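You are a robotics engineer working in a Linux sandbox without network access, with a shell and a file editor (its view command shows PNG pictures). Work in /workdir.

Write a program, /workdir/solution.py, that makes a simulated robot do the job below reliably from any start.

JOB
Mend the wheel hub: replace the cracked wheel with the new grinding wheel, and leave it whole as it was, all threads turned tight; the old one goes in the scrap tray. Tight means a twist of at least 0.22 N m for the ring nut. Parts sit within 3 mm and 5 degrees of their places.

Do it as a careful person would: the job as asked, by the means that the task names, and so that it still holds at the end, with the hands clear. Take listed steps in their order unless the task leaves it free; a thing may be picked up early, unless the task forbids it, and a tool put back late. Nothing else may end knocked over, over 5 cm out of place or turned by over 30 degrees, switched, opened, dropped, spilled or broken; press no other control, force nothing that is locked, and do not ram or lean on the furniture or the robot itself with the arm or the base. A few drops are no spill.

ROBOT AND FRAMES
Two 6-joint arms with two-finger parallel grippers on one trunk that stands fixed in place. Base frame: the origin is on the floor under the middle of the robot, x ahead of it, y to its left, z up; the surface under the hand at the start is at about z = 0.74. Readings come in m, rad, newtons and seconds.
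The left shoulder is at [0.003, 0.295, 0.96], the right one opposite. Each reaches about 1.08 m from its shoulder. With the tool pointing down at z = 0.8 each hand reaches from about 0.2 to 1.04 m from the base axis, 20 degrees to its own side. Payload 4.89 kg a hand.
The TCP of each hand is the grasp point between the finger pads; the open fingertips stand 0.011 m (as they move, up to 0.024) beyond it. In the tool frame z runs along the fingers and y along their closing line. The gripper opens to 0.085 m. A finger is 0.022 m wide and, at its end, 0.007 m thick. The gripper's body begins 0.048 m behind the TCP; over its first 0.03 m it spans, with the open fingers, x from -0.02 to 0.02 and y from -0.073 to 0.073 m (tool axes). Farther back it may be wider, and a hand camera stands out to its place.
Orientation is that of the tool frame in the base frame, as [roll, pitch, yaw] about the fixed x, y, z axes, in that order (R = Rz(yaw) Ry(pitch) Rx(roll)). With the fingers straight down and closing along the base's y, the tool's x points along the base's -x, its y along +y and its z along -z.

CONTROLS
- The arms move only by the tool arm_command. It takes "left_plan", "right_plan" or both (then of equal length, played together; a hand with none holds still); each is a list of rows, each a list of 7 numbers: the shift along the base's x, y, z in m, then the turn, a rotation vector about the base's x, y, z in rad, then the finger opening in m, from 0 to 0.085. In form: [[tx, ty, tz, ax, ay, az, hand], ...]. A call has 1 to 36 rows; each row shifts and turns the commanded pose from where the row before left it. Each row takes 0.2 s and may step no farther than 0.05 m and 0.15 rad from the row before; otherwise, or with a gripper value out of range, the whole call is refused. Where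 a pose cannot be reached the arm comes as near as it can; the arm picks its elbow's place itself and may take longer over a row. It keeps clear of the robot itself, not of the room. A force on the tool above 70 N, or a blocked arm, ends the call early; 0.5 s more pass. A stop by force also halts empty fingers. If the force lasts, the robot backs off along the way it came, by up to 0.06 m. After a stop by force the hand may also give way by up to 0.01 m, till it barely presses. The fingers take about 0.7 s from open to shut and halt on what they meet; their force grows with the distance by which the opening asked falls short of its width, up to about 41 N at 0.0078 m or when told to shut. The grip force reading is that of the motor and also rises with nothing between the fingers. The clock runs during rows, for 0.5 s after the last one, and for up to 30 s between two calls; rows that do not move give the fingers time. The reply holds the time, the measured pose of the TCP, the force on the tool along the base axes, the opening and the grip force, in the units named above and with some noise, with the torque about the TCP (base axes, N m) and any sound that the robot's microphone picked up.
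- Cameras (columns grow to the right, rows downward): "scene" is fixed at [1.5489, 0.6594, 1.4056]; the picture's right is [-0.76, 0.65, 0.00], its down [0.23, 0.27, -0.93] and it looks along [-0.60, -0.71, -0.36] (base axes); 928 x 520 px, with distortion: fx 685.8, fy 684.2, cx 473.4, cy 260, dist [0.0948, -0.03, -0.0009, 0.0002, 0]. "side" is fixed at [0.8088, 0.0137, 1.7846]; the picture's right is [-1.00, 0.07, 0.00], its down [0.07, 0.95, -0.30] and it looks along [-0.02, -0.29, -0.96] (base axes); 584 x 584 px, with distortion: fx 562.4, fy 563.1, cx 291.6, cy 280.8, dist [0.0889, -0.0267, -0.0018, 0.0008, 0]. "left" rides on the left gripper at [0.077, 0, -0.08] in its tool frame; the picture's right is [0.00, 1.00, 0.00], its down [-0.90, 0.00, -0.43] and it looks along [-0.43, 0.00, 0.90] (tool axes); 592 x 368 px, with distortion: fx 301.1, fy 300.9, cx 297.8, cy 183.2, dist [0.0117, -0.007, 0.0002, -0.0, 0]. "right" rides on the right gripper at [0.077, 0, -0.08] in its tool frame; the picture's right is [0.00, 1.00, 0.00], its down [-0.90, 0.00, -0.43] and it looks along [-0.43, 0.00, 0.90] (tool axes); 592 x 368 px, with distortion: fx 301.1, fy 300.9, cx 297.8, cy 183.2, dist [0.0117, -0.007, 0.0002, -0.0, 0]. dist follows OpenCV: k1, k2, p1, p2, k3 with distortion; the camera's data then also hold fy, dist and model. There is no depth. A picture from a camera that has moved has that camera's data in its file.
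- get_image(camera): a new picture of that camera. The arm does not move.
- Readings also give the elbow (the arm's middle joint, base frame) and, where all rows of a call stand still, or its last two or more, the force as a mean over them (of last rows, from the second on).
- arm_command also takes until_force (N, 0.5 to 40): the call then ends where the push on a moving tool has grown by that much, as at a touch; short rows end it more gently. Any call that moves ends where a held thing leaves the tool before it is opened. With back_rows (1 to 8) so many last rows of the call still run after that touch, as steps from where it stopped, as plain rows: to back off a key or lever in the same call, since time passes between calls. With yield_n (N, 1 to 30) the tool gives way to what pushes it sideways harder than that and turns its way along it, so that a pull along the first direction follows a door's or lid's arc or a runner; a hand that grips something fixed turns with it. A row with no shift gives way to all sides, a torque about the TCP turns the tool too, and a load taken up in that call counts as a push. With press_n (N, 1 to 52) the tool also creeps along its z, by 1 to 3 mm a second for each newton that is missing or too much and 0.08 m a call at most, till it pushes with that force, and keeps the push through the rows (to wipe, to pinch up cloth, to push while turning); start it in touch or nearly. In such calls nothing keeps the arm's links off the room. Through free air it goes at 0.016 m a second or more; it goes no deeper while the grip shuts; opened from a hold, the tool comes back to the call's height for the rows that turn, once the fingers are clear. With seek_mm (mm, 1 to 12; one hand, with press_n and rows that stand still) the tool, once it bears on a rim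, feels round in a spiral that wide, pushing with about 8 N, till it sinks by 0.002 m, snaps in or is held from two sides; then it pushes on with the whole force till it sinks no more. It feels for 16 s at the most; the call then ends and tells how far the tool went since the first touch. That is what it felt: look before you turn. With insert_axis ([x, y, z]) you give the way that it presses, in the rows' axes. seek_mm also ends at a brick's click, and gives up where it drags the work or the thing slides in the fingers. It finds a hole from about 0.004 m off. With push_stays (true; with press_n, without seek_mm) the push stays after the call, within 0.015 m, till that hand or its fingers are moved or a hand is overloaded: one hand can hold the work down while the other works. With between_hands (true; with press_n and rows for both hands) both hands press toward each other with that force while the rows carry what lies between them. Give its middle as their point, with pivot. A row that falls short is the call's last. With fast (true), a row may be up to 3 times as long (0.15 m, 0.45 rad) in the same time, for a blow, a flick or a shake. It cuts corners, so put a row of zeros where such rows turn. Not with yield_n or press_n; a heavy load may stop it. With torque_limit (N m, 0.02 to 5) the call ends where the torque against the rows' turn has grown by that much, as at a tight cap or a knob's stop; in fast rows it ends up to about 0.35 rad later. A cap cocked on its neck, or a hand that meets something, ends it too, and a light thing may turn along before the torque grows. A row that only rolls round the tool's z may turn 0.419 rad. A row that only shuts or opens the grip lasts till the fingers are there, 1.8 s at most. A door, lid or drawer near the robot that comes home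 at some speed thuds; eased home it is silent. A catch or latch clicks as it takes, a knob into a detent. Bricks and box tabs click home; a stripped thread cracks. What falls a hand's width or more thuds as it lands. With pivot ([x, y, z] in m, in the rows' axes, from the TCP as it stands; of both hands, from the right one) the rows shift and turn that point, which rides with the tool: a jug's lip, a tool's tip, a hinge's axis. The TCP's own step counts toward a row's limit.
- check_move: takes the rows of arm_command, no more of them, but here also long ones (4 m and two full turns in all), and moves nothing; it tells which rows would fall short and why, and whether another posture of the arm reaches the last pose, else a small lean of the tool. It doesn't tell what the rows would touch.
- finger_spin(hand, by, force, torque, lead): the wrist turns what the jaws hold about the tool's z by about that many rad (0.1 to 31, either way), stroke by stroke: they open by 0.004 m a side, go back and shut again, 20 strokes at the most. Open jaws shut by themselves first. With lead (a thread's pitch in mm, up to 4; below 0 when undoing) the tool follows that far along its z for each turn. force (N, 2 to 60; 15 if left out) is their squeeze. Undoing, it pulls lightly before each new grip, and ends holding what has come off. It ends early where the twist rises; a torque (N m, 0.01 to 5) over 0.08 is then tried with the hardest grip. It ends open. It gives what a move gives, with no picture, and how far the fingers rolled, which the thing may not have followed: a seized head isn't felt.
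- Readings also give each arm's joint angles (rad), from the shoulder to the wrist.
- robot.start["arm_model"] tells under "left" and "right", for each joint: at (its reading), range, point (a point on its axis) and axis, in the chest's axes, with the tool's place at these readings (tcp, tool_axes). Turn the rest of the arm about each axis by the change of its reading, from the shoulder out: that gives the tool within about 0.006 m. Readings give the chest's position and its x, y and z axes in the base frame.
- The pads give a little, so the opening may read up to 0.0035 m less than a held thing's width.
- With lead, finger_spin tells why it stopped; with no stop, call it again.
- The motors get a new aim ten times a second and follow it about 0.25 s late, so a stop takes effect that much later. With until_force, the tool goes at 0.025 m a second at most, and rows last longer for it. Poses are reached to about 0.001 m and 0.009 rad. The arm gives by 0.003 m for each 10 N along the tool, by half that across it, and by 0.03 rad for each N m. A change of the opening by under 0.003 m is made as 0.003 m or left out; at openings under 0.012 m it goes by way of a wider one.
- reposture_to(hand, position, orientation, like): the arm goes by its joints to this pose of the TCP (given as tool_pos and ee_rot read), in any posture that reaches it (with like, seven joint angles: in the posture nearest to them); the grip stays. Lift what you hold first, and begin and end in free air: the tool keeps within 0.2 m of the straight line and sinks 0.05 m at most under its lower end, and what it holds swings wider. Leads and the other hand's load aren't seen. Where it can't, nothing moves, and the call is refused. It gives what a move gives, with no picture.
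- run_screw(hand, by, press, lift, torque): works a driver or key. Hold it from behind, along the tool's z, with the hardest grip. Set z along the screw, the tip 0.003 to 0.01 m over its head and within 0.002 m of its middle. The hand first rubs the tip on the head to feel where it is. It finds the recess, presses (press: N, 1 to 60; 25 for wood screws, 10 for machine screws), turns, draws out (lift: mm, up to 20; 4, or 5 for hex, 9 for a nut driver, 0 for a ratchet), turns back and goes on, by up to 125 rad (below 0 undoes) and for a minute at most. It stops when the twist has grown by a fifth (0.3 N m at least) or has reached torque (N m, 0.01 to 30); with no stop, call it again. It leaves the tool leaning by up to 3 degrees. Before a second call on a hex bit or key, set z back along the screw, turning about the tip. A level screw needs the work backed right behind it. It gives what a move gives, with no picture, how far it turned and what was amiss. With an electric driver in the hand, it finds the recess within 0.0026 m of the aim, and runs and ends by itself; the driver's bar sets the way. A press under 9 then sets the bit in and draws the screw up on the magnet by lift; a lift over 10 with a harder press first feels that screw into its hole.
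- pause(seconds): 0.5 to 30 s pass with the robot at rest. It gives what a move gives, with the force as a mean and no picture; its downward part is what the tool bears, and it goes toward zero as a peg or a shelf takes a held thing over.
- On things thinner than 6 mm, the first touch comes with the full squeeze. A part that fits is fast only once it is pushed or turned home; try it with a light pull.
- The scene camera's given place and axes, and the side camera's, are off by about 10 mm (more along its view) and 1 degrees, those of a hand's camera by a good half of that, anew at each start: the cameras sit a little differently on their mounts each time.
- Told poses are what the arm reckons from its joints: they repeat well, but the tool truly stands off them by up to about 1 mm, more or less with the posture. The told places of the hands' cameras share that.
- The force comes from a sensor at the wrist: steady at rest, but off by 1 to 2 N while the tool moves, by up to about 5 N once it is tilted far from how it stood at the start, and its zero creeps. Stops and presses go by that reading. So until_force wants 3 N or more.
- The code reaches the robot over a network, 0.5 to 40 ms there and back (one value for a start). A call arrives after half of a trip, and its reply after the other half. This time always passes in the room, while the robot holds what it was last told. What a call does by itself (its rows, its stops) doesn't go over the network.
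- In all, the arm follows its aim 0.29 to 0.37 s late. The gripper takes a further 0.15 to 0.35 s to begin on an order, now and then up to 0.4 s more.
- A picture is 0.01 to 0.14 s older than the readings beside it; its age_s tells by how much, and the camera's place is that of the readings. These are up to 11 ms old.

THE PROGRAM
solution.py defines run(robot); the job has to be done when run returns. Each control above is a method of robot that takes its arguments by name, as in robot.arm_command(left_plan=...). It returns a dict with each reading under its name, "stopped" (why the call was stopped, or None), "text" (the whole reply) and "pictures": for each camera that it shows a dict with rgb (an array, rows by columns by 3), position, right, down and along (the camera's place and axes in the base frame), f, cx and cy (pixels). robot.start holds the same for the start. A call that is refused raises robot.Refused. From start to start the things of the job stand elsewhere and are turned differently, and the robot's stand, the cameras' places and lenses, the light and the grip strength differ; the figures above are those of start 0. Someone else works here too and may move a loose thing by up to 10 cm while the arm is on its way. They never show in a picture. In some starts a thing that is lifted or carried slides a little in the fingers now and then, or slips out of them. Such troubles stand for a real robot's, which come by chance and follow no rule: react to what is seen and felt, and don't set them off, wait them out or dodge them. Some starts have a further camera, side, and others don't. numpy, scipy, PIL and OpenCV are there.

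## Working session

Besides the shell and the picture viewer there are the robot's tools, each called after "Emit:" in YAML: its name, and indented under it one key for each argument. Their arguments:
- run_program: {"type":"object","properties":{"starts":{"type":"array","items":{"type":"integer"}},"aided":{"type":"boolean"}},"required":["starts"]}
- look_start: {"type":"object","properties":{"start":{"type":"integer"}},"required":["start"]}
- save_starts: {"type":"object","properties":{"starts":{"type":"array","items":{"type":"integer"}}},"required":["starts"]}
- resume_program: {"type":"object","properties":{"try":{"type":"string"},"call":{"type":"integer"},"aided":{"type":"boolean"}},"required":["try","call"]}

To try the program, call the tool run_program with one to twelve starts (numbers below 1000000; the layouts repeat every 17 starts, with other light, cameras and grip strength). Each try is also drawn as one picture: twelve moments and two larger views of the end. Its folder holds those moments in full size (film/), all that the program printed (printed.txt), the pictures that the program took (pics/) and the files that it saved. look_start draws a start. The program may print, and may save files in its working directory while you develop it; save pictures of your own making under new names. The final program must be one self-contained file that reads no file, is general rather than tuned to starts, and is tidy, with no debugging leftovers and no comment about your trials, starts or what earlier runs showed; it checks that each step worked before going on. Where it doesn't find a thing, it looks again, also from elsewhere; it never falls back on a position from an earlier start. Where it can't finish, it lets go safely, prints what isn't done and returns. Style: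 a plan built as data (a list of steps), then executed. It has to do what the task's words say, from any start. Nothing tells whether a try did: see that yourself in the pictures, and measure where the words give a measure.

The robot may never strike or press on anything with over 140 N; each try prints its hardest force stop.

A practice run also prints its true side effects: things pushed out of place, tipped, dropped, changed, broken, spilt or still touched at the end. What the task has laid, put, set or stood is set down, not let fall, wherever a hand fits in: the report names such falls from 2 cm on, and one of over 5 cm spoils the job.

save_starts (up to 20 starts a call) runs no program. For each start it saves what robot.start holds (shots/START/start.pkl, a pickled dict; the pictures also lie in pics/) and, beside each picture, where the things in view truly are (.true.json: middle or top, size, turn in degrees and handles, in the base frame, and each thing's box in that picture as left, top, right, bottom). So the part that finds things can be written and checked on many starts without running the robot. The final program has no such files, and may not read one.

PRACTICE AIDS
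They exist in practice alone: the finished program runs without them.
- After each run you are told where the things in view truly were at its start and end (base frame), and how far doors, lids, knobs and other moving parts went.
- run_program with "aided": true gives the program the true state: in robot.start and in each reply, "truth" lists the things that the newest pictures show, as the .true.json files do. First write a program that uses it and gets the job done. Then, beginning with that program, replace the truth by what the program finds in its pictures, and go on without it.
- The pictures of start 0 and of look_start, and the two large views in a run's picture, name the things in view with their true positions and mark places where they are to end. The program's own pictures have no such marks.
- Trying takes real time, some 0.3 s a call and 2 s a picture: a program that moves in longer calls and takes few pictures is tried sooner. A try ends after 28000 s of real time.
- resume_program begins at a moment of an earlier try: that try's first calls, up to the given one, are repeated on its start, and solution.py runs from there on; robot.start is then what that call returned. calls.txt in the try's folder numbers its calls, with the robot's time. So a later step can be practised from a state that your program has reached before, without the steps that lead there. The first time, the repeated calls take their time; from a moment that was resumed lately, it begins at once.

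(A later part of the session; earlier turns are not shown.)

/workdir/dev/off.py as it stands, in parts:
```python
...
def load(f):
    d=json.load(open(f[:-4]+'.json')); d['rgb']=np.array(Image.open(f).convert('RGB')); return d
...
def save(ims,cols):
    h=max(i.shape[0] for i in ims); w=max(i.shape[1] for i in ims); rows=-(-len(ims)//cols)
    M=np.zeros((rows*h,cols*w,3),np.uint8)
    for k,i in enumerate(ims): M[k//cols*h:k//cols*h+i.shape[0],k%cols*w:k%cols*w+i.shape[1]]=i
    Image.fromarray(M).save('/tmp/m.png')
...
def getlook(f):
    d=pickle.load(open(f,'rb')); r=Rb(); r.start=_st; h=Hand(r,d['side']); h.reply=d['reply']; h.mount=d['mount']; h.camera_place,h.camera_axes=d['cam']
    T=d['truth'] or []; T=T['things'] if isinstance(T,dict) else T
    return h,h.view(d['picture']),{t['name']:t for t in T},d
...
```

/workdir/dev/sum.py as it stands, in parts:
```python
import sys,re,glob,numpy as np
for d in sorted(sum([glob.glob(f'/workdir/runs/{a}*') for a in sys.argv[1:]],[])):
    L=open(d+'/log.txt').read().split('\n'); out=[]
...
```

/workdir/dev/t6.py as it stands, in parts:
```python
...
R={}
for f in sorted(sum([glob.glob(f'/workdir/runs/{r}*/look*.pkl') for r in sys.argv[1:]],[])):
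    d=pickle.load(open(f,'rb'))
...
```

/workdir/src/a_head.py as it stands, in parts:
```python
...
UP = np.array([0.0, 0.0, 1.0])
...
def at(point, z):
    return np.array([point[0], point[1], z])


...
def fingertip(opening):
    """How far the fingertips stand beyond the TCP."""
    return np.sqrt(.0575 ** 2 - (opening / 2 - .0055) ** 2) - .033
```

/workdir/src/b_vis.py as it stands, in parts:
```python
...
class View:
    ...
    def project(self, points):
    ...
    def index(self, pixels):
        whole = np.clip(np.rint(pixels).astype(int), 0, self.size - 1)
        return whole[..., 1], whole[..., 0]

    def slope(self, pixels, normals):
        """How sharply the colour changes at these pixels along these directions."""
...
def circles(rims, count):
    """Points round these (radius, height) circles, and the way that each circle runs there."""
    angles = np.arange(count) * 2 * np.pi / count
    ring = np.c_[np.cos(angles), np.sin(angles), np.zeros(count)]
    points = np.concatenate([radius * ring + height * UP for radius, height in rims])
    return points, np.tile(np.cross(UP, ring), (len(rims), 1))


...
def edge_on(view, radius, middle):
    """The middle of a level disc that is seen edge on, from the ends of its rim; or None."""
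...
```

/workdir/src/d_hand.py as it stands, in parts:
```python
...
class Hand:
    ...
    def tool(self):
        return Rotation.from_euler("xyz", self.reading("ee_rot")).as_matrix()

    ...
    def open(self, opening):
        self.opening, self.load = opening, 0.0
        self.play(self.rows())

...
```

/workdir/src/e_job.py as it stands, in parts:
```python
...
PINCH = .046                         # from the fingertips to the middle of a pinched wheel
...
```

View /workdir/runs/026_start19/film.png

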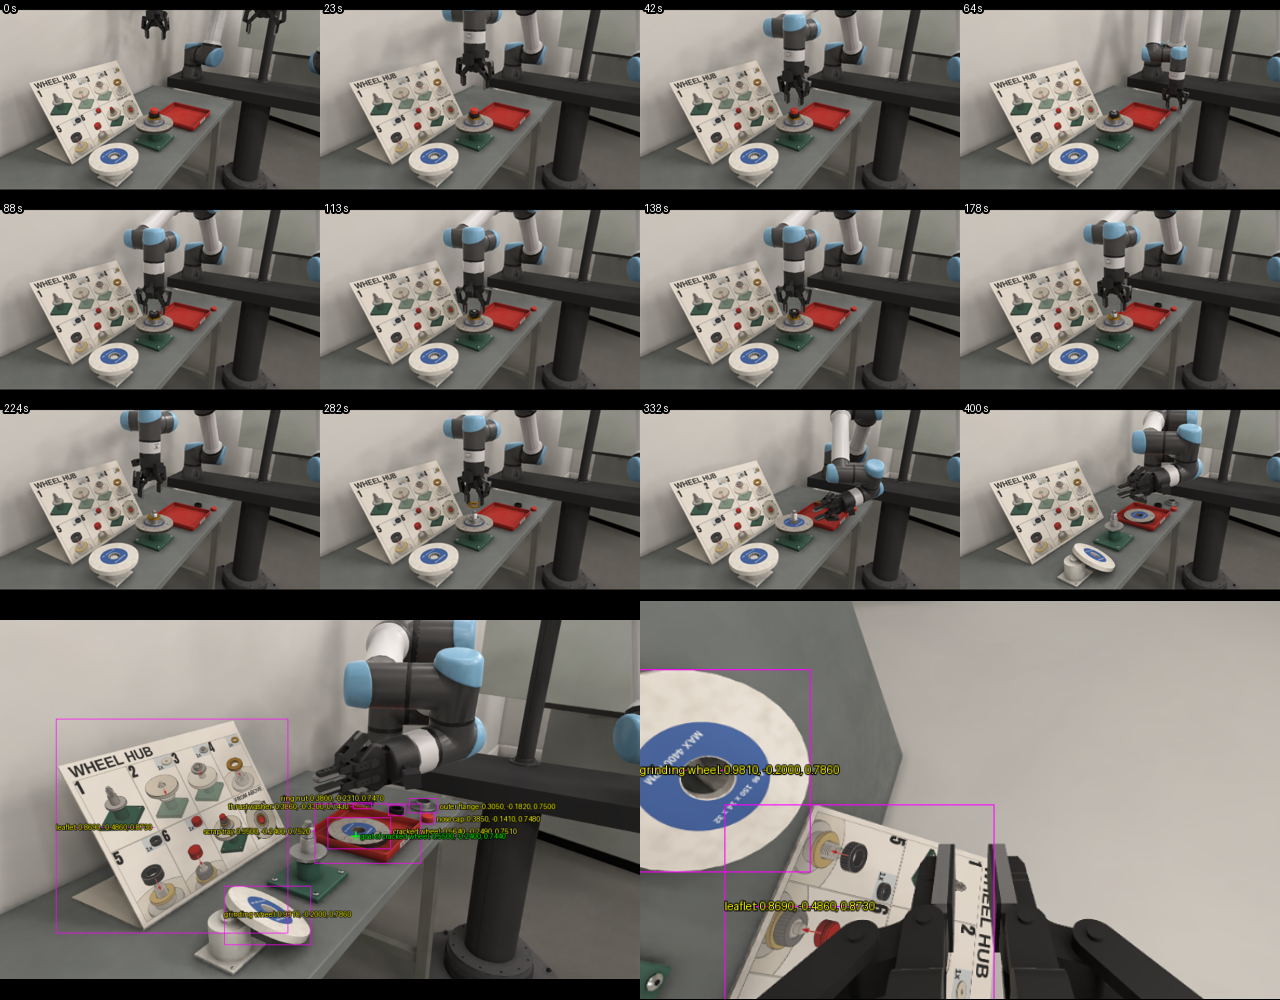

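```bash
cd /workdir; sed -n '/== fetch the new/,$p' runs/026_start19/log.txt | cut -c1-220 | grep -v '^   \(fit\|search\)' | head -50; echo; sed -n '/== fetch the new/,$p' runs/026_start2/log.txt | cut -c1-260 | grep -v '^   \(fit\|search\)' | head -60
```

```text
== fetch the new wheel
369.1 open<fetch_new_wheel<g             p=[ 0.5063 -0.2193  0.9305] F=[1.2, 1.7, -0.6] Tz=-0.19 w=0.0356   
  WAY reach the new wheel -32.0 (8,) 0.012
371.9 travel<go<fetch_new_wheel          p=[ 0.88   -0.1359  0.9603] F=[5.9, 5.6, -1.2] Tz=-1.13 w=0.0356   
LOOK 30 fetch_new_wheel g
   T grinding  [1.04, -0.23, 0.807] t0; outer fla [0.305, -0.182, 0.75] t0; thrust wa [0.386, -0.33, 0.743] t0; ring nut [0.38, -0.231, 0.747] t0; nose cap [0.385, -0.141, 0.748] t0; cracked w [0.564, -0.249, 0.751] t0; 
373.6 travel<go<fetch_new_wheel          p=[ 0.9415 -0.1721  0.9006] F=[5.8, 6.2, -0.9] Tz=-1.17 w=0.0356   
LOOK 31 fetch_new_wheel g
   T grinding  [1.04, -0.23, 0.807] t0; outer fla [0.305, -0.182, 0.75] t0; thrust wa [0.386, -0.33, 0.743] t0; ring nut [0.38, -0.231, 0.747] t0; nose cap [0.385, -0.141, 0.748] t0; cracked w [0.564, -0.249, 0.751] t0; 
374.8 travel<go<settle                   p=[ 0.9407 -0.1726  0.9007] F=[5.6, 5.9, -1.0] Tz=-1.13 w=0.0356   
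375.8 travel<go<settle                   p=[ 0.9411 -0.1735  0.8994] F=[6.0, 6.0, -1.0] Tz=-1.18 w=0.0356   
376.8 travel<go<settle                   p=[ 0.9416 -0.1722  0.9007] F=[5.9, 5.9, -0.9] Tz=-1.15 w=0.0356   
380.8 feel<<genexpr><fetch_new_wheel     p=[ 0.9418 -0.1724  0.8189] F=[6.0, 6.0, -0.3] Tz=-1.17 w=0.0356  {'until_force': 8} 
382.4 feel<<genexpr><fetch_new_wheel     p=[ 0.959  -0.1835  0.816 ] F=[5.5, 6.2, -0.7] Tz=-1.16 w=0.0356  {'until_force': 8} 
383.9 feel<<genexpr><fetch_new_wheel     p=[ 0.977  -0.194   0.8134] F=[5.5, 6.2, -0.9] Tz=-1.16 w=0.0356  {'until_force': 8} 
385.1 open<fetch_new_wheel<g             p=[ 0.9769 -0.194   0.813 ] F=[5.3, 6.2, -2.3] Tz=-1.17 w=0.0216   
387.1 fetch_new_wheel<g<run              p=[ 0.9782 -0.194   0.82  ] F=[6.2, 5.6, -2.2] Tz=-1.2 w=0.014   
387.9 open<grasp<fetch_new_wheel         p=[ 0.9782 -0.194   0.82  ] F=[6.0, 5.5, -2.0] Tz=-1.16 w=0.014   
389.5 feel<feel_to<lift_wheel            p=[ 0.977  -0.1944  0.8421] F=[5.9, 6.1, -6.2] Tz=-1.19 w=0.014  {'until_force': 15} 
392.5 travel<go<fetch_new_wheel          p=[ 0.9226 -0.1614  0.9213] F=[5.8, 5.6, -1.0] Tz=-1.11 w=0.0   
Traceback (most recent call last):
  File "solution.py", line 1465, in g
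    try: step(job,*a)
         ~~~~^^^^^^^^
  File "solution.py", line 1326, in fetch_new_wheel
    hand.go(*way[6])
    ~~~~~~~^^^^^^^^^
  File "solution.py", line 588, in go
    self.travel((place, tool))
    ~~~~~~~~~~~^^^^^^^^^^^^^^^
  File "solution.py", line 581, in travel
    if self.play(self.checked_way(way, step, swing) + self.rows()):
       ~~~~~~~~~^^^^^^^^^^^^^^^^^^^^^^^^^^^^^^^^^^^^^^^^^^^^^^^^^^
  File "solution.py", line 1430, in play
    try: return _play(self,rows,**o)
                ~~~~~^^^^^^^^^^^^^^^
  File "solution.py", line 546, in play
    self.check_load()
    ~~~~~~~~~~~~~~~^^
  File "solution.py", line 554, in check_load
    raise Slipped("it slipped out of the fingers")
<run_path>.Slipped: it slipped out of the fingers

393.7 open<let_go<run                    p=[ 0.9226 -0.1614  0.9213] F=[5.6, 5.8, -0.9] Tz=-1.11 w=0.014   
396.1 feel<let_go<run                    p=[ 0.8882 -0.1414  0.927 ] F=[6.3, 5.6, -0.7] Tz=-1.15 w=0.014  {'until_force': 6} 
399.7 feel<feel_to<let_go                p=[ 0.8886 -0.1412  1.0007] F=[5.8, 6.0, -1.5] Tz=-1.18 w=0.014  {'until_force': 6} 

== fetch the new wheel
282.1 open<fetch_new_wheel<g             p=[ 0.5084 -0.2124  0.9305] F=[-0.8, 0.0, -1.1] Tz=0.13 w=0.0356   
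  WAY reach the new wheel -34.0 (8,) 0.012
285.0 travel<go<fetch_new_wheel          p=[ 0.8823 -0.1319  0.9599] F=[-2.7, 0.3, -3.1] Tz=0.29 w=0.0356   
LOOK 10 fetch_new_wheel g
   T grinding  [1.04, -0.23, 0.807] t0; outer fla [0.304, -0.183, 0.75] t0; thrust wa [0.384, -0.32, 0.743] t0; ring nut [0.384, -0.231, 0.747] t0; nose cap [0.384, -0.142, 0.748] t0; cracked w [0.559, -0.246, 0.751] t0; scrap tra [0.55, -0.24, 0.752] t0
286.6 travel<go<fetch_new_wheel          p=[ 0.9429 -0.169   0.9009] F=[-2.7, 0.1, -3.0] Tz=0.31 w=0.0356   
LOOK 11 fetch_new_wheel g
   T grinding  [1.04, -0.23, 0.807] t0; outer fla [0.304, -0.183, 0.75] t0; thrust wa [0.384, -0.32, 0.743] t0; ring nut [0.384, -0.231, 0.747] t0; nose cap [0.384, -0.142, 0.748] t0; cracked w [0.559, -0.246, 0.751] t0; scrap tra [0.55, -0.24, 0.752] t0
287.8 travel<go<settle                   p=[ 0.9434 -0.17    0.9006] F=[-2.8, 0.0, -3.3] Tz=0.34 w=0.0356   
291.9 feel<<genexpr><fetch_new_wheel     p=[ 0.9437 -0.1704  0.8192] F=[-2.8, 0.1, -3.2] Tz=0.32 w=0.0356  {'until_force': 8} 
293.5 feel<<genexpr><fetch_new_wheel     p=[ 0.9609 -0.1807  0.8153] F=[-2.8, 0.2, -2.9] Tz=0.32 w=0.0356  {'until_force': 8} 
295.1 feel<<genexpr><fetch_new_wheel     p=[ 0.9787 -0.1918  0.8135] F=[-2.5, 0.5, -3.1] Tz=0.26 w=0.0356  {'until_force': 8} 
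296.5 open<fetch_new_wheel<g             p=[ 0.9786 -0.1918  0.8129] F=[-3.6, 0.2, -4.8] Tz=0.34 w=0.0216   
298.6 fetch_new_wheel<g<run              p=[ 0.9794 -0.1922  0.8204] F=[-1.3, 1.0, -4.9] Tz=0.34 w=0.014   
299.4 open<grasp<fetch_new_wheel         p=[ 0.9794 -0.1922  0.8204] F=[-1.6, 0.9, -4.8] Tz=0.36 w=0.014   
302.0 feel<feel_to<lift_wheel            p=[ 0.9785 -0.1923  0.8426] F=[-2.7, -0.2, -8.6] Tz=0.36 w=0.014  {'until_force': 15} 
303.8 travel<go<fetch_new_wheel          p=[ 0.9251 -0.1579  0.9204] F=[-2.4, -0.1, -8.7] Tz=0.31 w=0.014   
== put the new wheel on
306.2 travel<go<mount_new_wheel          p=[ 0.7418 -0.1979  0.9174] F=[-2.6, 0.4, -8.7] Tz=0.3 w=0.014   
LOOK 12 wheel_in_hand wheel_in_hand
   T grinding  [0.805, -0.244, 0.916] t1; outer fla [0.304, -0.183, 0.75] t0; thrust wa [0.384, -0.32, 0.743] t0; ring nut [0.384, -0.231, 0.747] t0; nose cap [0.384, -0.142, 0.748] t0; cracked w [0.559, -0.246, 0.751] t0; scrap tra [0.55, -0.24, 0.752] t0
  WHEEL SLIDE [ 0. -0.  0.]
307.5 travel<go<settle                   p=[ 0.7425 -0.1977  0.9019] F=[-3.4, 0.6, -8.2] Tz=0.35 w=0.014   
308.5 travel<go<settle                   p=[ 0.7423 -0.1979  0.9018] F=[-3.3, 0.4, -8.0] Tz=0.37 w=0.014   
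309.5 travel<go<settle                   p=[ 0.742  -0.1981  0.9027] F=[-3.4, 0.3, -8.5] Tz=0.38 w=0.014   
312.6 feel<feel_to<lower_onto_spindle    p=[ 0.742  -0.1979  0.8722] F=[-2.3, 0.2, -7.1] Tz=0.41 w=0.014 STOP {'until_force': 4} 
324.1 press<lower_onto_spindle<mount_new_wheel p=[ 0.7386 -0.1954  0.8391] F=[-2.9, 0.5, -7.1] Tz=0.46 w=0.014 STOP {'press_n': 8, 'insert_axis': [0, 0, -1], 'seek_mm': 4} ['the right tool went since the first touch: [-0.0033, 0.0027, -0.0331]', 'stopped in ro
325.1 feel<feel_to<lower_onto_spindle    p=[ 0.7386 -0.1952  0.839 ] F=[-2.7, -0.2, -6.7] Tz=0.43 w=0.014 STOP {'until_force': 4} 
332.4 press<lower_onto_spindle<mount_new_wheel p=[ 0.738  -0.1935  0.8245] F=[-2.8, 0.1, -5.7] Tz=0.32 w=0.014 STOP {'press_n': 8, 'insert_axis': [0, 0, -1], 'seek_mm': 6} ['the right tool went since the first touch: [-0.0006, 0.0014, -0.0141]', 'stopped in ro
334.5 open<mount_new_wheel<g             p=[ 0.7382 -0.1939  0.8236] F=[-2.4, 0.0, -2.0] Tz=0.33 w=0.0296   
337.9 feel<mount_new_wheel<g             p=[ 0.7372 -0.1947  0.8241] F=[-2.0, 0.4, -1.4] Tz=0.27 w=0.03 STOP {'until_force': 8} 
339.3 feel<mount_new_wheel<g             p=[ 0.734  -0.1919  0.8244] F=[-4.2, 1.4, 0.1] Tz=0.38 w=0.03 STOP {'until_force': 8} 
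340.4 feel<mount_new_wheel<g             p=[ 0.7326 -0.1903  0.8243] F=[-5.5, 2.1, 1.5] Tz=0.41 w=0.0304 STOP {'until_force': 8} 
341.8 travel<go<mount_new_wheel          p=[ 0.7273 -0.1881  0.8518] F=[0.3, -2.9, -11.7] Tz=0.33 w=0.0368 STOP  ['stops so far: 1, the hardest at 76 N', 'stopped in row 4 (right hand): the force on the tool passed its limit at 76 N (the readings are from afte
Traceback (most recent call last):
  File "solution.py", line 1465, in g
    try: step(job,*a)
         ~~~~^^^^^^^^
  File "solution.py", line 1350, in mount_new_wheel
    hand.go(*way[0])
    ~~~~~~~^^^^^^^^^
  File "solution.py", line 588, in go
    self.travel((place, tool))
    ~~~~~~~~~~~^^^^^^^^^^^^^^^
  File "solution.py", line 582, in travel
    raise Trouble("the hand was stopped on its way")
<run_path>.Trouble: the hand was stopped on its way

342.6 open<let_go<run                    p=[ 0.727  -0.1881  0.8516] F=[-1.9, -1.5, -11.2] Tz=0.3 w=0.0388   ['stops so far: 1, the hardest at 76 N']
344.9 feel<let_go<run                    p=[ 0.6948 -0.1648  0.8633] F=[-2.6, -0.1, -2.5] Tz=0.35 w=0.038  {'until_force': 6} ['stops so far: 1, the hardest at 76 N']
351.1 feel<feel_to<let_go                p=[ 0.6945 -0.1645  1.0004] F=[-2.2, 0.2, -3.1] Tz=0.26 w=0.038  {'until_force': 6} ['stops so far: 1, the hardest at 76 N']
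```

```bash
cd /workdir; cat dev/t10.py; ls runs/026_start19; cat runs/026_start19/printed.txt; python3 - <<'E'
import json
T=json.load(open('/workdir/shots/0/pics/000_scene.true.json'))
print(json.dumps(T)[:2500])
E
```

```text
from off import *
h,v,T,d=getlook('/workdir/runs/022_start6/look11.pkl')
h.reply={'right_tool_pos': [0.7507, -0.2887, 0.9021], 'right_ee_rot': [1.573, 0.002, 0.773],'right_width': 0.014}
v=h.view(load('/workdir/runs/024_start6/pics/198_right.png'))
m=h.place+(fingertip(.014)+PINCH)*h.tool[:,2]
print(m,edge_on(v,.075,m),v.grain)
def prof(view,middle,radius=.075):
    toward = middle - view.place; reach = np.hypot(*toward[:2]); out=[]
    for side in (-1, 1):
        off=np.arange(-.06, .0601, .004)
        angles = np.arctan2(toward[1], toward[0]) + side * (np.arcsin(radius / reach)+ off)
        arc = at(view.place, middle[2]) + reach * np.c_[np.cos(angles), np.sin(angles), 0 * angles]
        pixels = view.project(arc + np.linspace(-.003, .003, 7)[:, None, None] * UP)
        normals = np.gradient(pixels, axis=1); normals /= np.linalg.norm(normals, axis=-1, keepdims=True)
        print(side,pixels[3,15].round(1),(view.slope(pixels, normals).mean(0)*1e3).round().astype(int))
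        print('    ',view.soft[view.index(pixels[3])][:,1].round().astype(int))
prof(v,np.array([.803,-.343,.902]))
calls.txt
film
film.png
log.txt
look01.pkl
look02.pkl
look03.pkl
look04.pkl
look05.pkl
look06.pkl
look07.pkl
look08.pkl
look09.pkl
look10.pkl
look11.pkl
look12.pkl
look13.pkl
look14.pkl
look15.pkl
look16.pkl
look17.pkl
look18.pkl
look19.pkl
look20.pkl
look21.pkl
look22.pkl
look23.pkl
look24.pkl
look25.pkl
look26.pkl
look27.pkl
look28.pkl
look29.pkl
look30.pkl
look31.pkl
pics
printed.txt
solution.py
The washer slipped out of the fingers; looking for it.
The washer slipped out of the fingers; looking for it.
Couldn't fetch the new wheel: it slipped out of the fingers.
Not done: fetch the new wheel; put the new wheel on; put the flange on; put the washer on; start the nut; tighten the nut; push the cap on; check the hub and the tray.
{"time_s": 0.0, "things": [{"name": "grinding wheel", "centre": [1.09, -0.28, 0.807], "size": [0.15, 0.15, 0.014], "yaw": -180.0, "tilt": 0, "foot_top_z": [0.8, 0.814], "box": [267, 348, 360, 401]}, {"name": "outer flange", "centre": [0.85, -0.29, 0.834], "size": [0.075, 0.075, 0.02], "yaw": -180.0, "tilt": 0, "foot_top_z": [0.824, 0.844], "box": [405, 311, 445, 330]}, {"name": "thrust washer", "centre": [0.85, -0.29, 0.847], "size": [0.052, 0.052, 0.006], "yaw": -180.0, "tilt": 0, "foot_top_z": [0.844, 0.85], "box": [412, 306, 439, 317]}, {"name": "ring nut", "centre": [0.85, -0.29, 0.857], "size": [0.042, 0.042, 0.014], "yaw": 180.0, "tilt": 0, "foot_top_z": [0.85, 0.864], "box": [414, 298, 437, 313]}, {"name": "nose cap", "centre": [0.85, -0.29, 0.873], "size": [0.032, 0.032, 0.016], "yaw": -180.0, "tilt": 0, "foot_top_z": [0.865, 0.881], "box": [416, 290, 433, 305]}, {"name": "cracked wheel", "centre": [0.85, -0.29, 0.817], "size":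 [0.15, 0.15, 0.014], "yaw": 180.0, "tilt": 0, "foot_top_z": [0.81, 0.824], "box": [386, 305, 465, 346]}, {"name": "hub tray", "top": [0.6, -0.29, 0.744], "size": [0.204, 0.204], "yaw": -180.0}, {"name": "scrap tray", "centre": [0.6, -0.29, 0.752], "size": [0.21, 0.21, 0.025], "yaw": -180.0, "tilt": 0, "foot_top_z": [0.74, 0.765], "box": [454, 286, 587, 354]}]}
```

```bash
cd /workdir/dev; cat > t11.py <<'E'
from off import *
ims=[]
for d in sorted(sum([glob.glob(f'/workdir/runs/{a}*') for a in sys.argv[1:]],[])):
  for f in sorted(glob.glob(d+'/look*.pkl')):
    if pickle.load(open(f,'rb'))['who']!='wheel_in_hand': continue
    h,v,T,_=getlook(f)
    held=h.place+(fingertip(.014)+PINCH)*h.tool[:,2]
    t=np.array(T['grinding wheel']['centre']); m=edge_on(v,.075,held)
    print(f[14:],'true',((t-held)@h.tool*1e3).round(1),'seen',None if m is None else ((m-held)@h.tool*1e3).round(1),round(v.grain,4))
    im=np.clip(v.soft,0,255).astype(np.uint8).copy()
    pts,_=circles([(.075,.007),(.075,-.007)],90)
    for p in v.project(pts+t): cv2.circle(im,tuple(np.rint(p).astype(int)),0,(0,255,0),-1)
    ims.append(im[:,150:450])
save(ims,6)
E
python3 t11.py 026
```

```text
026_start12/look12.pkl true [ 0.1 -1.1  5.5] seen None 0.0073
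026_start16/look12.pkl true [-0.3 -0.8  2.2] seen [-1.7 -0.  19.6] 0.006
026_start17/look12.pkl true [ 1.2 -0.7  1.8] seen [-0.7  0.  19.4] 0.0066
026_start18/look12.pkl true [ 0.5 -0.5  0.2] seen [-1.9  0.1 21.5] 0.0043
026_start2/look12.pkl true [-0.8 -1.3  7.7] seen None 0.0076
026_start20/look12.pkl true [ 1.4 -0.1  2.3] seen [ 1.2 -0.1 18.3] 0.0065
026_start21/look12.pkl true [-1.1 -1.   2.1] seen [-1.3 -0.1 18.9] 0.0045
026_start22/look12.pkl true [ 0.1 -0.6  1.7] seen [-1.2  0.1 18.4] 0.0063
026_start23/look12.pkl true [ 0.7 -1.8 -0.2] seen [ 1.5  0.  14.7] 0.0047
026_start27/look12.pkl true [-0.5 -1.   1.1] seen [-1.6  0.  19.1] 0.0058
026_start6/look15.pkl true [ 0.4 -0.7  1.2] seen [-4.1  0.  24.4] 0.0047
```

View /tmp/m.png

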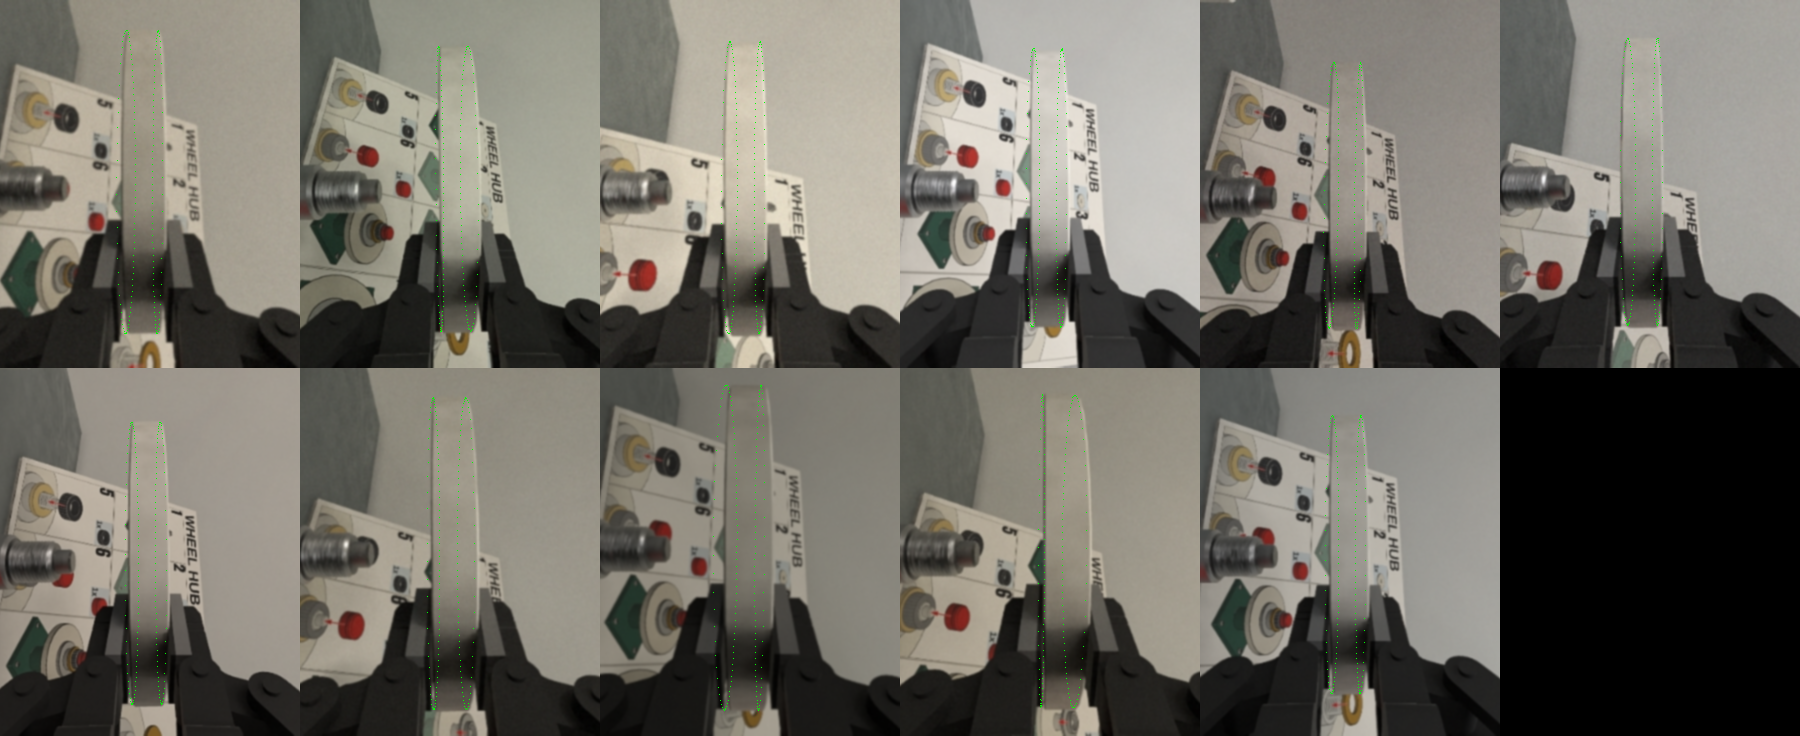

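```bash
cd /workdir; ls runs/026_start2/film runs/026_start12/film; tail -12 runs/026_start2/calls.txt | cut -c1-250; sed -n '/== put the new/,/Traceback/p' runs/026_start12/log.txt | cut -c1-200 | grep -v '^   \(fit\|search\)' | head -30; for s in 16 18 20; do sed -n '/== put the new/,/change_post/p' runs/026_start$s/log.txt | cut -c1-150 | grep -v '^   \(fit\|search\|T\)' | tail -n +5; done
```

```text
runs/026_start12/film:
00_0s.png
01_30s.png
02_49s.png
03_71s.png
04_89s.png
05_117s.png
06_140s.png
07_177s.png
08_212s.png
09_264s.png
10_311s.png
11_374s.png

runs/026_start2/film:
00_0s.png
01_20s.png
02_49s.png
03_66s.png
04_82s.png
05_111s.png
06_136s.png
07_171s.png
08_203s.png
09_241s.png
10_302s.png
11_351s.png
222 337.9 s arm_command
223 337.9 s check_move
224 339.3 s arm_command
225 339.3 s check_move
226 340.4 s arm_command
227 340.4 s check_move
228 341.8 s arm_command
229 342.6 s arm_command
230 342.6 s check_move
231 344.9 s arm_command
232 344.9 s check_move
233 351.1 s arm_command
== put the new wheel on
332.8 travel<go<mount_new_wheel          p=[ 0.746  -0.2464  0.9171] F=[1.2, 2.7, -3.3] Tz=-0.37 w=0.0139   
LOOK 12 wheel_in_hand wheel_in_hand
   T grinding  [0.806, -0.293, 0.916] t1; outer fla [0.305, -0.231, 0.75] t0; thrust wa [0.386, -0.367, 0.743] t0; ring nut [0.386, -0.28, 0.747] t0; nose cap [0.386, -0.192, 0.748] t0; cracked w [0.5
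  WHEEL SLIDE [ 0. -0.  0.]
333.9 travel<go<settle                   p=[ 0.7451 -0.2473  0.902 ] F=[0.7, 2.3, -3.1] Tz=-0.29 w=0.0139   
335.1 travel<go<settle                   p=[ 0.7449 -0.2465  0.9017] F=[0.9, 2.7, -3.1] Tz=-0.35 w=0.0139   
336.2 travel<go<settle                   p=[ 0.7449 -0.2467  0.9015] F=[0.9, 2.3, -3.4] Tz=-0.31 w=0.0139   
339.4 feel<feel_to<lower_onto_spindle    p=[ 0.7441 -0.246   0.8712] F=[-1.5, 4.8, -1.8] Tz=-0.31 w=0.0139 STOP {'until_force': 4} 
347.0 press<lower_onto_spindle<mount_new_wheel p=[ 0.7412 -0.2454  0.8393] F=[1.6, 2.0, 0.0] Tz=-0.23 w=0.0139 STOP {'press_n': 8, 'insert_axis': [0, 0, -1], 'seek_mm': 4} ['the right tool went since 
348.1 feel<feel_to<lower_onto_spindle    p=[ 0.7412 -0.2453  0.8391] F=[1.4, 2.1, -1.1] Tz=-0.25 w=0.0139 STOP {'until_force': 4} 
355.1 press<lower_onto_spindle<mount_new_wheel p=[ 0.7393 -0.2445  0.8255] F=[0.4, 2.7, -0.5] Tz=-0.3 w=0.0139 STOP {'press_n': 8, 'insert_axis': [0, 0, -1], 'seek_mm': 6} ['the right tool went since 
356.9 open<mount_new_wheel<g             p=[ 0.7393 -0.2446  0.8255] F=[0.7, 2.5, 2.7] Tz=-0.31 w=0.0297   
359.9 feel<mount_new_wheel<g             p=[ 0.7408 -0.2443  0.8245] F=[0.8, 2.3, 3.2] Tz=-0.26 w=0.03 STOP {'until_force': 8} 
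361.8 feel<mount_new_wheel<g             p=[ 0.7348 -0.2394  0.8257] F=[-1.5, 4.0, 6.0] Tz=-0.22 w=0.03 STOP {'until_force': 8} 
363.0 feel<mount_new_wheel<g             p=[ 0.7322 -0.2376  0.8255] F=[-1.0, 3.4, 3.7] Tz=-0.28 w=0.03 STOP {'until_force': 8} 
364.8 travel<go<mount_new_wheel          p=[ 0.7286 -0.2367  0.8536] F=[1.5, -0.3, -6.4] Tz=-0.19 w=0.0376 STOP  ['stops so far: 1, the hardest at 87 N', 'stopped in row 4 (right hand): the force on t
Traceback (most recent call last):
307.9 travel<go<settle                   p=[ 0.7438 -0.2462  0.9019] F=[-0.8, 2.4, -4.1] Tz=-0.34 w=0.014   
308.9 travel<go<settle                   p=[ 0.745  -0.2465  0.9016] F=[-1.0, 2.1, -4.2] Tz=-0.32 w=0.014   
309.9 travel<go<settle                   p=[ 0.7445 -0.2462  0.9027] F=[-1.4, 1.7, -4.1] Tz=-0.23 w=0.014   
314.6 feel<feel_to<lower_onto_spindle    p=[ 0.7439 -0.2461  0.847 ] F=[-1.2, 3.1, -3.9] Tz=-0.32 w=0.014 STOP {'until_force': 4} 
320.7 press<lower_onto_spindle<mount_new_wheel p=[ 0.7419 -0.2461  0.815 ] F=[-0.8, 2.7, -1.8] Tz=-0.27 w=0.014 STOP {'press_n': 8, 'insert_axis': [0,
321.9 open<mount_new_wheel<g             p=[ 0.7419 -0.2461  0.815 ] F=[-1.4, 2.4, 0.4] Tz=-0.3 w=0.0297   
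324.1 feel<mount_new_wheel<g             p=[ 0.7415 -0.2444  0.821 ] F=[-0.9, 1.9, -0.1] Tz=-0.29 w=0.0297  {'until_force': 8} 
325.5 feel<mount_new_wheel<g             p=[ 0.7324 -0.2368  0.8231] F=[-1.1, 1.5, 1.0] Tz=-0.21 w=0.0297  {'until_force': 8} 
327.2 feel<mount_new_wheel<g             p=[ 0.7125 -0.2225  0.8231] F=[-0.9, 1.5, 0.5] Tz=-0.22 w=0.0297  {'until_force': 8} 
328.8 travel<go<mount_new_wheel          p=[ 0.7125 -0.2216  0.9431] F=[-1.2, 1.8, 0.5] Tz=-0.25 w=0.0297   
331.1 travel<change_posture<mount_new_wheel p=[ 0.7001 -0.2921  1.0507] F=[-0.8, 2.5, -0.6] Tz=-0.43 w=0.0297   
327.5 travel<go<settle                   p=[ 0.7944 -0.1984  0.9028] F=[-2.6, 1.1, -2.1] Tz=0.0 w=0.014   
328.6 travel<go<settle                   p=[ 0.7931 -0.1989  0.9011] F=[-1.9, 1.3, -2.1] Tz=-0.07 w=0.014   
329.6 travel<go<settle                   p=[ 0.7941 -0.1984  0.9021] F=[-3.1, 1.4, -1.8] Tz=0.0 w=0.014   
334.5 feel<feel_to<lower_onto_spindle    p=[ 0.7935 -0.1987  0.8463] F=[-4.0, 0.9, -1.2] Tz=0.05 w=0.014 STOP {'until_force': 4} 
339.3 press<lower_onto_spindle<mount_new_wheel p=[ 0.7927 -0.1979  0.8155] F=[-2.8, 1.4, 1.2] Tz=0.01 w=0.014 STOP {'press_n': 8, 'insert_axis': [0, 0
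341.4 open<mount_new_wheel<g             p=[ 0.7919 -0.1978  0.8149] F=[-2.1, 0.8, 3.3] Tz=-0.01 w=0.0297   
343.5 feel<mount_new_wheel<g             p=[ 0.7919 -0.197   0.8213] F=[-2.5, 1.7, 2.4] Tz=-0.09 w=0.0297  {'until_force': 8} 
344.9 feel<mount_new_wheel<g             p=[ 0.7822 -0.1904  0.8229] F=[-2.5, 0.4, 2.1] Tz=0.05 w=0.0297  {'until_force': 8} 
346.8 feel<mount_new_wheel<g             p=[ 0.7622 -0.1745  0.8231] F=[-2.9, -0.9, 2.7] Tz=0.25 w=0.0297  {'until_force': 8} 
348.4 travel<go<mount_new_wheel          p=[ 0.761  -0.1747  0.9437] F=[-1.9, 0.5, 1.9] Tz=-0.02 w=0.0297   
350.7 travel<change_posture<mount_new_wheel p=[ 0.7511 -0.2426  1.0501] F=[-2.3, 1.1, 2.9] Tz=-0.27 w=0.0297   
317.6 travel<go<settle                   p=[0.7362 0.248  0.902 ] F=[0.9, -0.2, -4.0] Tz=0.03 w=0.014   
318.7 travel<go<settle                   p=[0.7362 0.248  0.9021] F=[1.0, 0.0, -4.2] Tz=0.01 w=0.014   
319.7 travel<go<settle                   p=[0.7352 0.2487 0.9018] F=[1.3, -0.6, -4.8] Tz=0.09 w=0.014   
324.5 feel<feel_to<lower_onto_spindle    p=[0.7353 0.2487 0.8473] F=[0.4, -0.4, -4.2] Tz=0.01 w=0.014 STOP {'until_force': 4} 
329.4 press<lower_onto_spindle<mount_new_wheel p=[0.7337 0.2488 0.8151] F=[0.2, -0.1, -1.2] Tz=-0.02 w=0.014 STOP {'press_n': 8, 'insert_axis': [0, 0,
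330.6 open<mount_new_wheel<g             p=[0.7337 0.2488 0.8152] F=[0.9, -0.2, 1.3] Tz=0.02 w=0.0295   
332.8 feel<mount_new_wheel<g             p=[0.7325 0.2478 0.8208] F=[0.6, -0.1, 0.3] Tz=0.0 w=0.0295  {'until_force': 8} 
334.4 feel<mount_new_wheel<g             p=[0.7209 0.2473 0.8238] F=[0.7, 0.2, 0.5] Tz=-0.02 w=0.0295  {'until_force': 8} 
336.3 feel<mount_new_wheel<g             p=[0.6963 0.2443 0.823 ] F=[1.0, 0.0, 0.8] Tz=0.02 w=0.0295  {'until_force': 8} 
337.9 travel<go<mount_new_wheel          p=[0.695  0.2444 0.9435] F=[0.5, -0.1, 0.6] Tz=0.01 w=0.0295   
340.0 travel<change_posture<mount_new_wheel p=[0.7395 0.1811 1.0496] F=[0.7, -0.1, -0.3] Tz=0.05 w=0.0295   
```

```bash
cd /workdir; python3 - <<'E'
from PIL import Image
ims=[Image.open(f'runs/026_start{s}/film.png').crop((0,600,1280,1000)) for s in (2,12)]
M=Image.new('RGB',(1280,800)); [M.paste(i,(0,400*k)) for k,i in enumerate(ims)]; M.save('/tmp/m2.png')
E
```

```text
(no output)
```

View /tmp/m2.png

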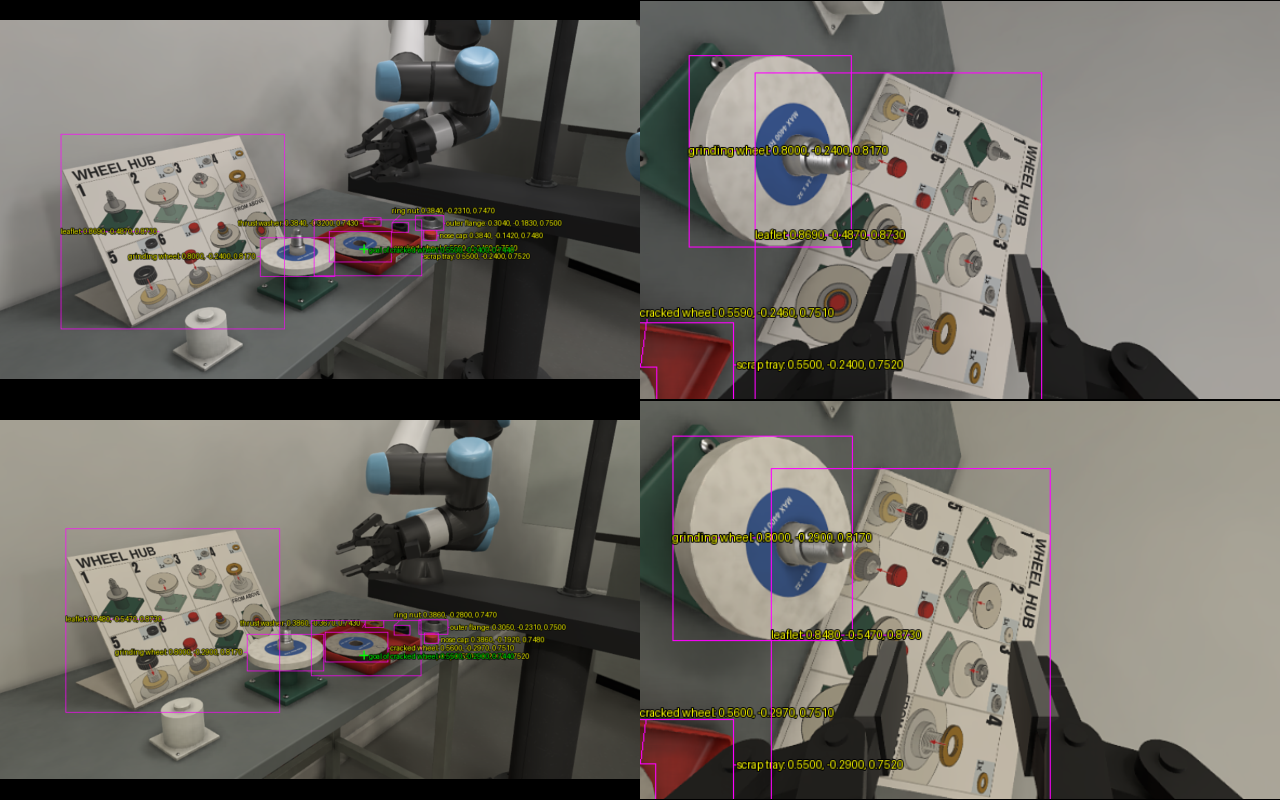

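```bash
cd /workdir; ls dev; cat dev/x_look.py; python3 - <<'E'
from PIL import Image
a=Image.open('runs/026_start2/film/11_351s.png'); print(a.size)
w,h=a.size
a.crop((int(w*.22),int(h*.72),int(w*.45),h)).resize((640,440),Image.BICUBIC).save('/tmp/m2.png')
E
for i in 0 1 2 3 4 5 6 7 8 9 10 11 12 13 14 15 16; do python3 - <<E
import json,glob
T={}
for f in glob.glob('/workdir/shots/$i/pics/*.true.json'):
    for t in json.load(open(f))['things']: T[t['name']]=t
print($i,*[(n[:5],T[n]['centre'][:2],T[n].get('yaw')) for n in('scrap tray','cracked wheel','grinding wheel','leaflet') if n in T])
E
done
```

```text
build.sh
e1.py
e10.py
e11.py
e12.py
e2.py
e3.py
e4.py
e5.py
e6.py
e7.py
e8.py
e9.py
kin.py
kin0.py
lib0.py
lib1.py
mont.py
off.py
plan0.py
plan1.py
plan2.py
src_v1
sum.py
t1.py
t10.py
t11.py
t2.py
t3.py
t4.py
t5.py
t6.py
t7.py
t8.py
t9.py
tail.py
x_body.py
x_look.py

def run(robot):
    for cam in ('right','scene'):
        r=robot.get_image(camera=cam); print(r['truth'] if cam=='scene' else '')
    print({k:v for k,v in robot.start.items() if k.startswith('right')})
(640, 400)
0 ('scrap', [0.6, -0.29], -180.0) ('crack', [0.85, -0.29], 180.0) ('grind', [1.09, -0.28], -180.0)
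1 ('scrap', [0.6, -0.24], -180.0) ('crack', [0.85, -0.24], 180.0) ('grind', [1.09, -0.23], -180.0) ('leafl', [0.95, -0.49], -172.0)
2 ('crack', [0.8, -0.24], 180.0) ('grind', [1.04, -0.23], -180.0)
3 ('scrap', [0.629, 0.078], -135.0) ('crack', [0.806, 0.255], -135.0) ('grind', [0.969, 0.431], -135.0)
4 ('scrap', [0.55, -0.24], -180.0) ('crack', [0.8, -0.24], 180.0) ('grind', [1.04, -0.23], -180.0)
5 ('scrap', [0.55, -0.24], -180.0) ('crack', [0.8, -0.24], -180.0) ('grind', [1.04, -0.23], -180.0) ('leafl', [0.758, -0.491], 175.0)
6 ('scrap', [0.55, -0.34], -180.0) ('crack', [0.8, -0.34], -180.0) ('grind', [1.04, -0.33], -180.0)
7 ('scrap', [0.6, -0.29], -180.0) ('crack', [0.85, -0.29], -180.0) ('grind', [1.09, -0.28], -180.0) ('leafl', [0.825, -0.533], -176.0)
8 ('scrap', [0.6, -0.29], -180.0) ('crack', [0.85, -0.29], -180.0) ('grind', [1.09, -0.28], -180.0) ('leafl', [0.749, -0.518], -178.0)
9 ('scrap', [0.55, -0.24], -180.0) ('crack', [0.8, -0.24], -180.0) ('grind', [1.04, -0.23], -180.0)
10 ('scrap', [0.6, -0.19], -180.0) ('crack', [0.85, -0.19], 180.0) ('grind', [1.09, -0.18], -180.0)
11 ('scrap', [0.6, -0.29], -180.0) ('crack', [0.85, -0.29], 180.0) ('grind', [1.09, -0.28], -180.0)
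12 ('scrap', [0.55, -0.29], -180.0) ('crack', [0.8, -0.29], 180.0) ('grind', [1.04, -0.28], -180.0)
13 ('scrap', [0.6, -0.29], -180.0) ('crack', [0.85, -0.29], -180.0) ('grind', [1.09, -0.28], -180.0)
14 ('scrap', [0.594, 0.113], -135.0) ('crack', [0.771, 0.29], -135.0) ('grind', [0.933, 0.467], -135.0) ('leafl', [0.864, 0.011], -133.0)
15 ('scrap', [0.629, 0.078], -135.0) ('crack', [0.806, 0.255], -135.0) ('grind', [0.969, 0.431], -135.0)
16 ('scrap', [0.55, -0.29], -180.0) ('crack', [0.8, -0.29], -180.0) ('grind', [1.04, -0.28], -180.0)
```

View /tmp/m2.png

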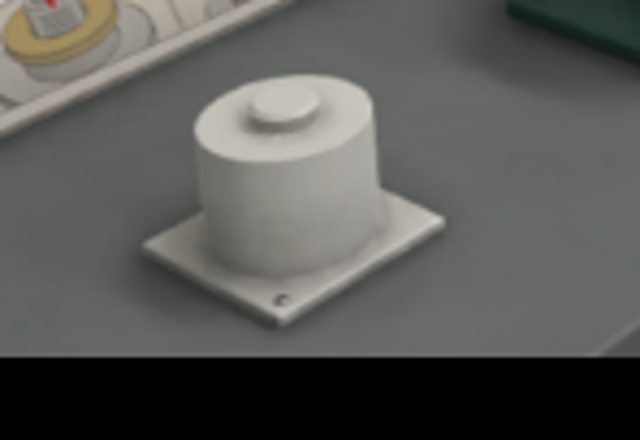

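```bash
cd /workdir/dev; cat > t12.py <<'E'
from off import *
import matplotlib; matplotlib.use('Agg'); import matplotlib.pyplot as plt
fs=[f for d in sorted(glob.glob('/workdir/runs/026*')) for f in sorted(glob.glob(d+'/look*.pkl')) if pickle.load(open(f,'rb'))['who']=='wheel_in_hand']
fig,ax=plt.subplots(len(fs),2,figsize=(12,11))
for k,f in enumerate(fs):
    h,view,T,_=getlook(f); middle=np.array(T['grinding wheel']['centre']); radius=.075
    toward = middle - view.place; reach = np.hypot(*toward[:2])
    for j,side in enumerate((-1, 1)):
        off=np.arange(-.11,.11,.001)
        angles = np.arctan2(toward[1], toward[0]) + side * (np.arcsin(radius / reach)+ off)
        arc = at(view.place, middle[2]) + reach * np.c_[np.cos(angles), np.sin(angles), 0 * angles]
        pixels = view.project(arc + np.linspace(-.003, .003, 7)[:, None, None] * UP)
        normals = np.gradient(pixels, axis=1); normals /= np.linalg.norm(normals, axis=-1, keepdims=True)
        c=int(pixels[3,110,1]>180)
        ax[k,c].plot(off,view.slope(pixels, normals).mean(0)); ax[k,c].axvline(0,c='r'); ax[k,c].axhline(2*view.grain,c='g')
plt.tight_layout(pad=.1); plt.savefig('/tmp/m.png',dpi=90)
E
rm -f /tmp/m.png; python3 t12.py
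```

```text
Traceback (most recent call last):
  File "/workdir/dev/t12.py", line 2, in <module>
    import matplotlib; matplotlib.use('Agg'); import matplotlib.pyplot as plt
    ^^^^^^^^^^^^^^^^^
ModuleNotFoundError: No module named 'matplotlib'
```

View /tmp/m.png

```text
The path /tmp/m.png does not exist. Please provide a valid path.
```

```bash
cd /workdir/dev; python3 - <<'E'
s=open('t12.py').read()
s=s.replace("import matplotlib; matplotlib.use('Agg'); import matplotlib.pyplot as plt\n","")
s=s.replace("fig,ax=plt.subplots(len(fs),2,figsize=(12,11))","M=np.full((len(fs)*70,900,3),255,np.uint8)")
s=s[:s.index("        ax[k,c].plot")]+'''        y=view.slope(pixels, normals).mean(0); b=k*70+68
        cv2.line(M,(c*450+220,b),(c*450+220,b-66),(255,0,0)); cv2.line(M,(c*450,int(b-2*view.grain*300)),(c*450+440,int(b-2*view.grain*300)),(0,200,0))
        cv2.polylines(M,[np.c_[c*450+2*np.arange(len(y)),b-np.minimum(y*300,66)].astype(np.int32)],False,(0,0,0))
save([M],1)
'''
open('t12.py','w').write(s)
E
python3 t12.py
```

```text
(no output)
```

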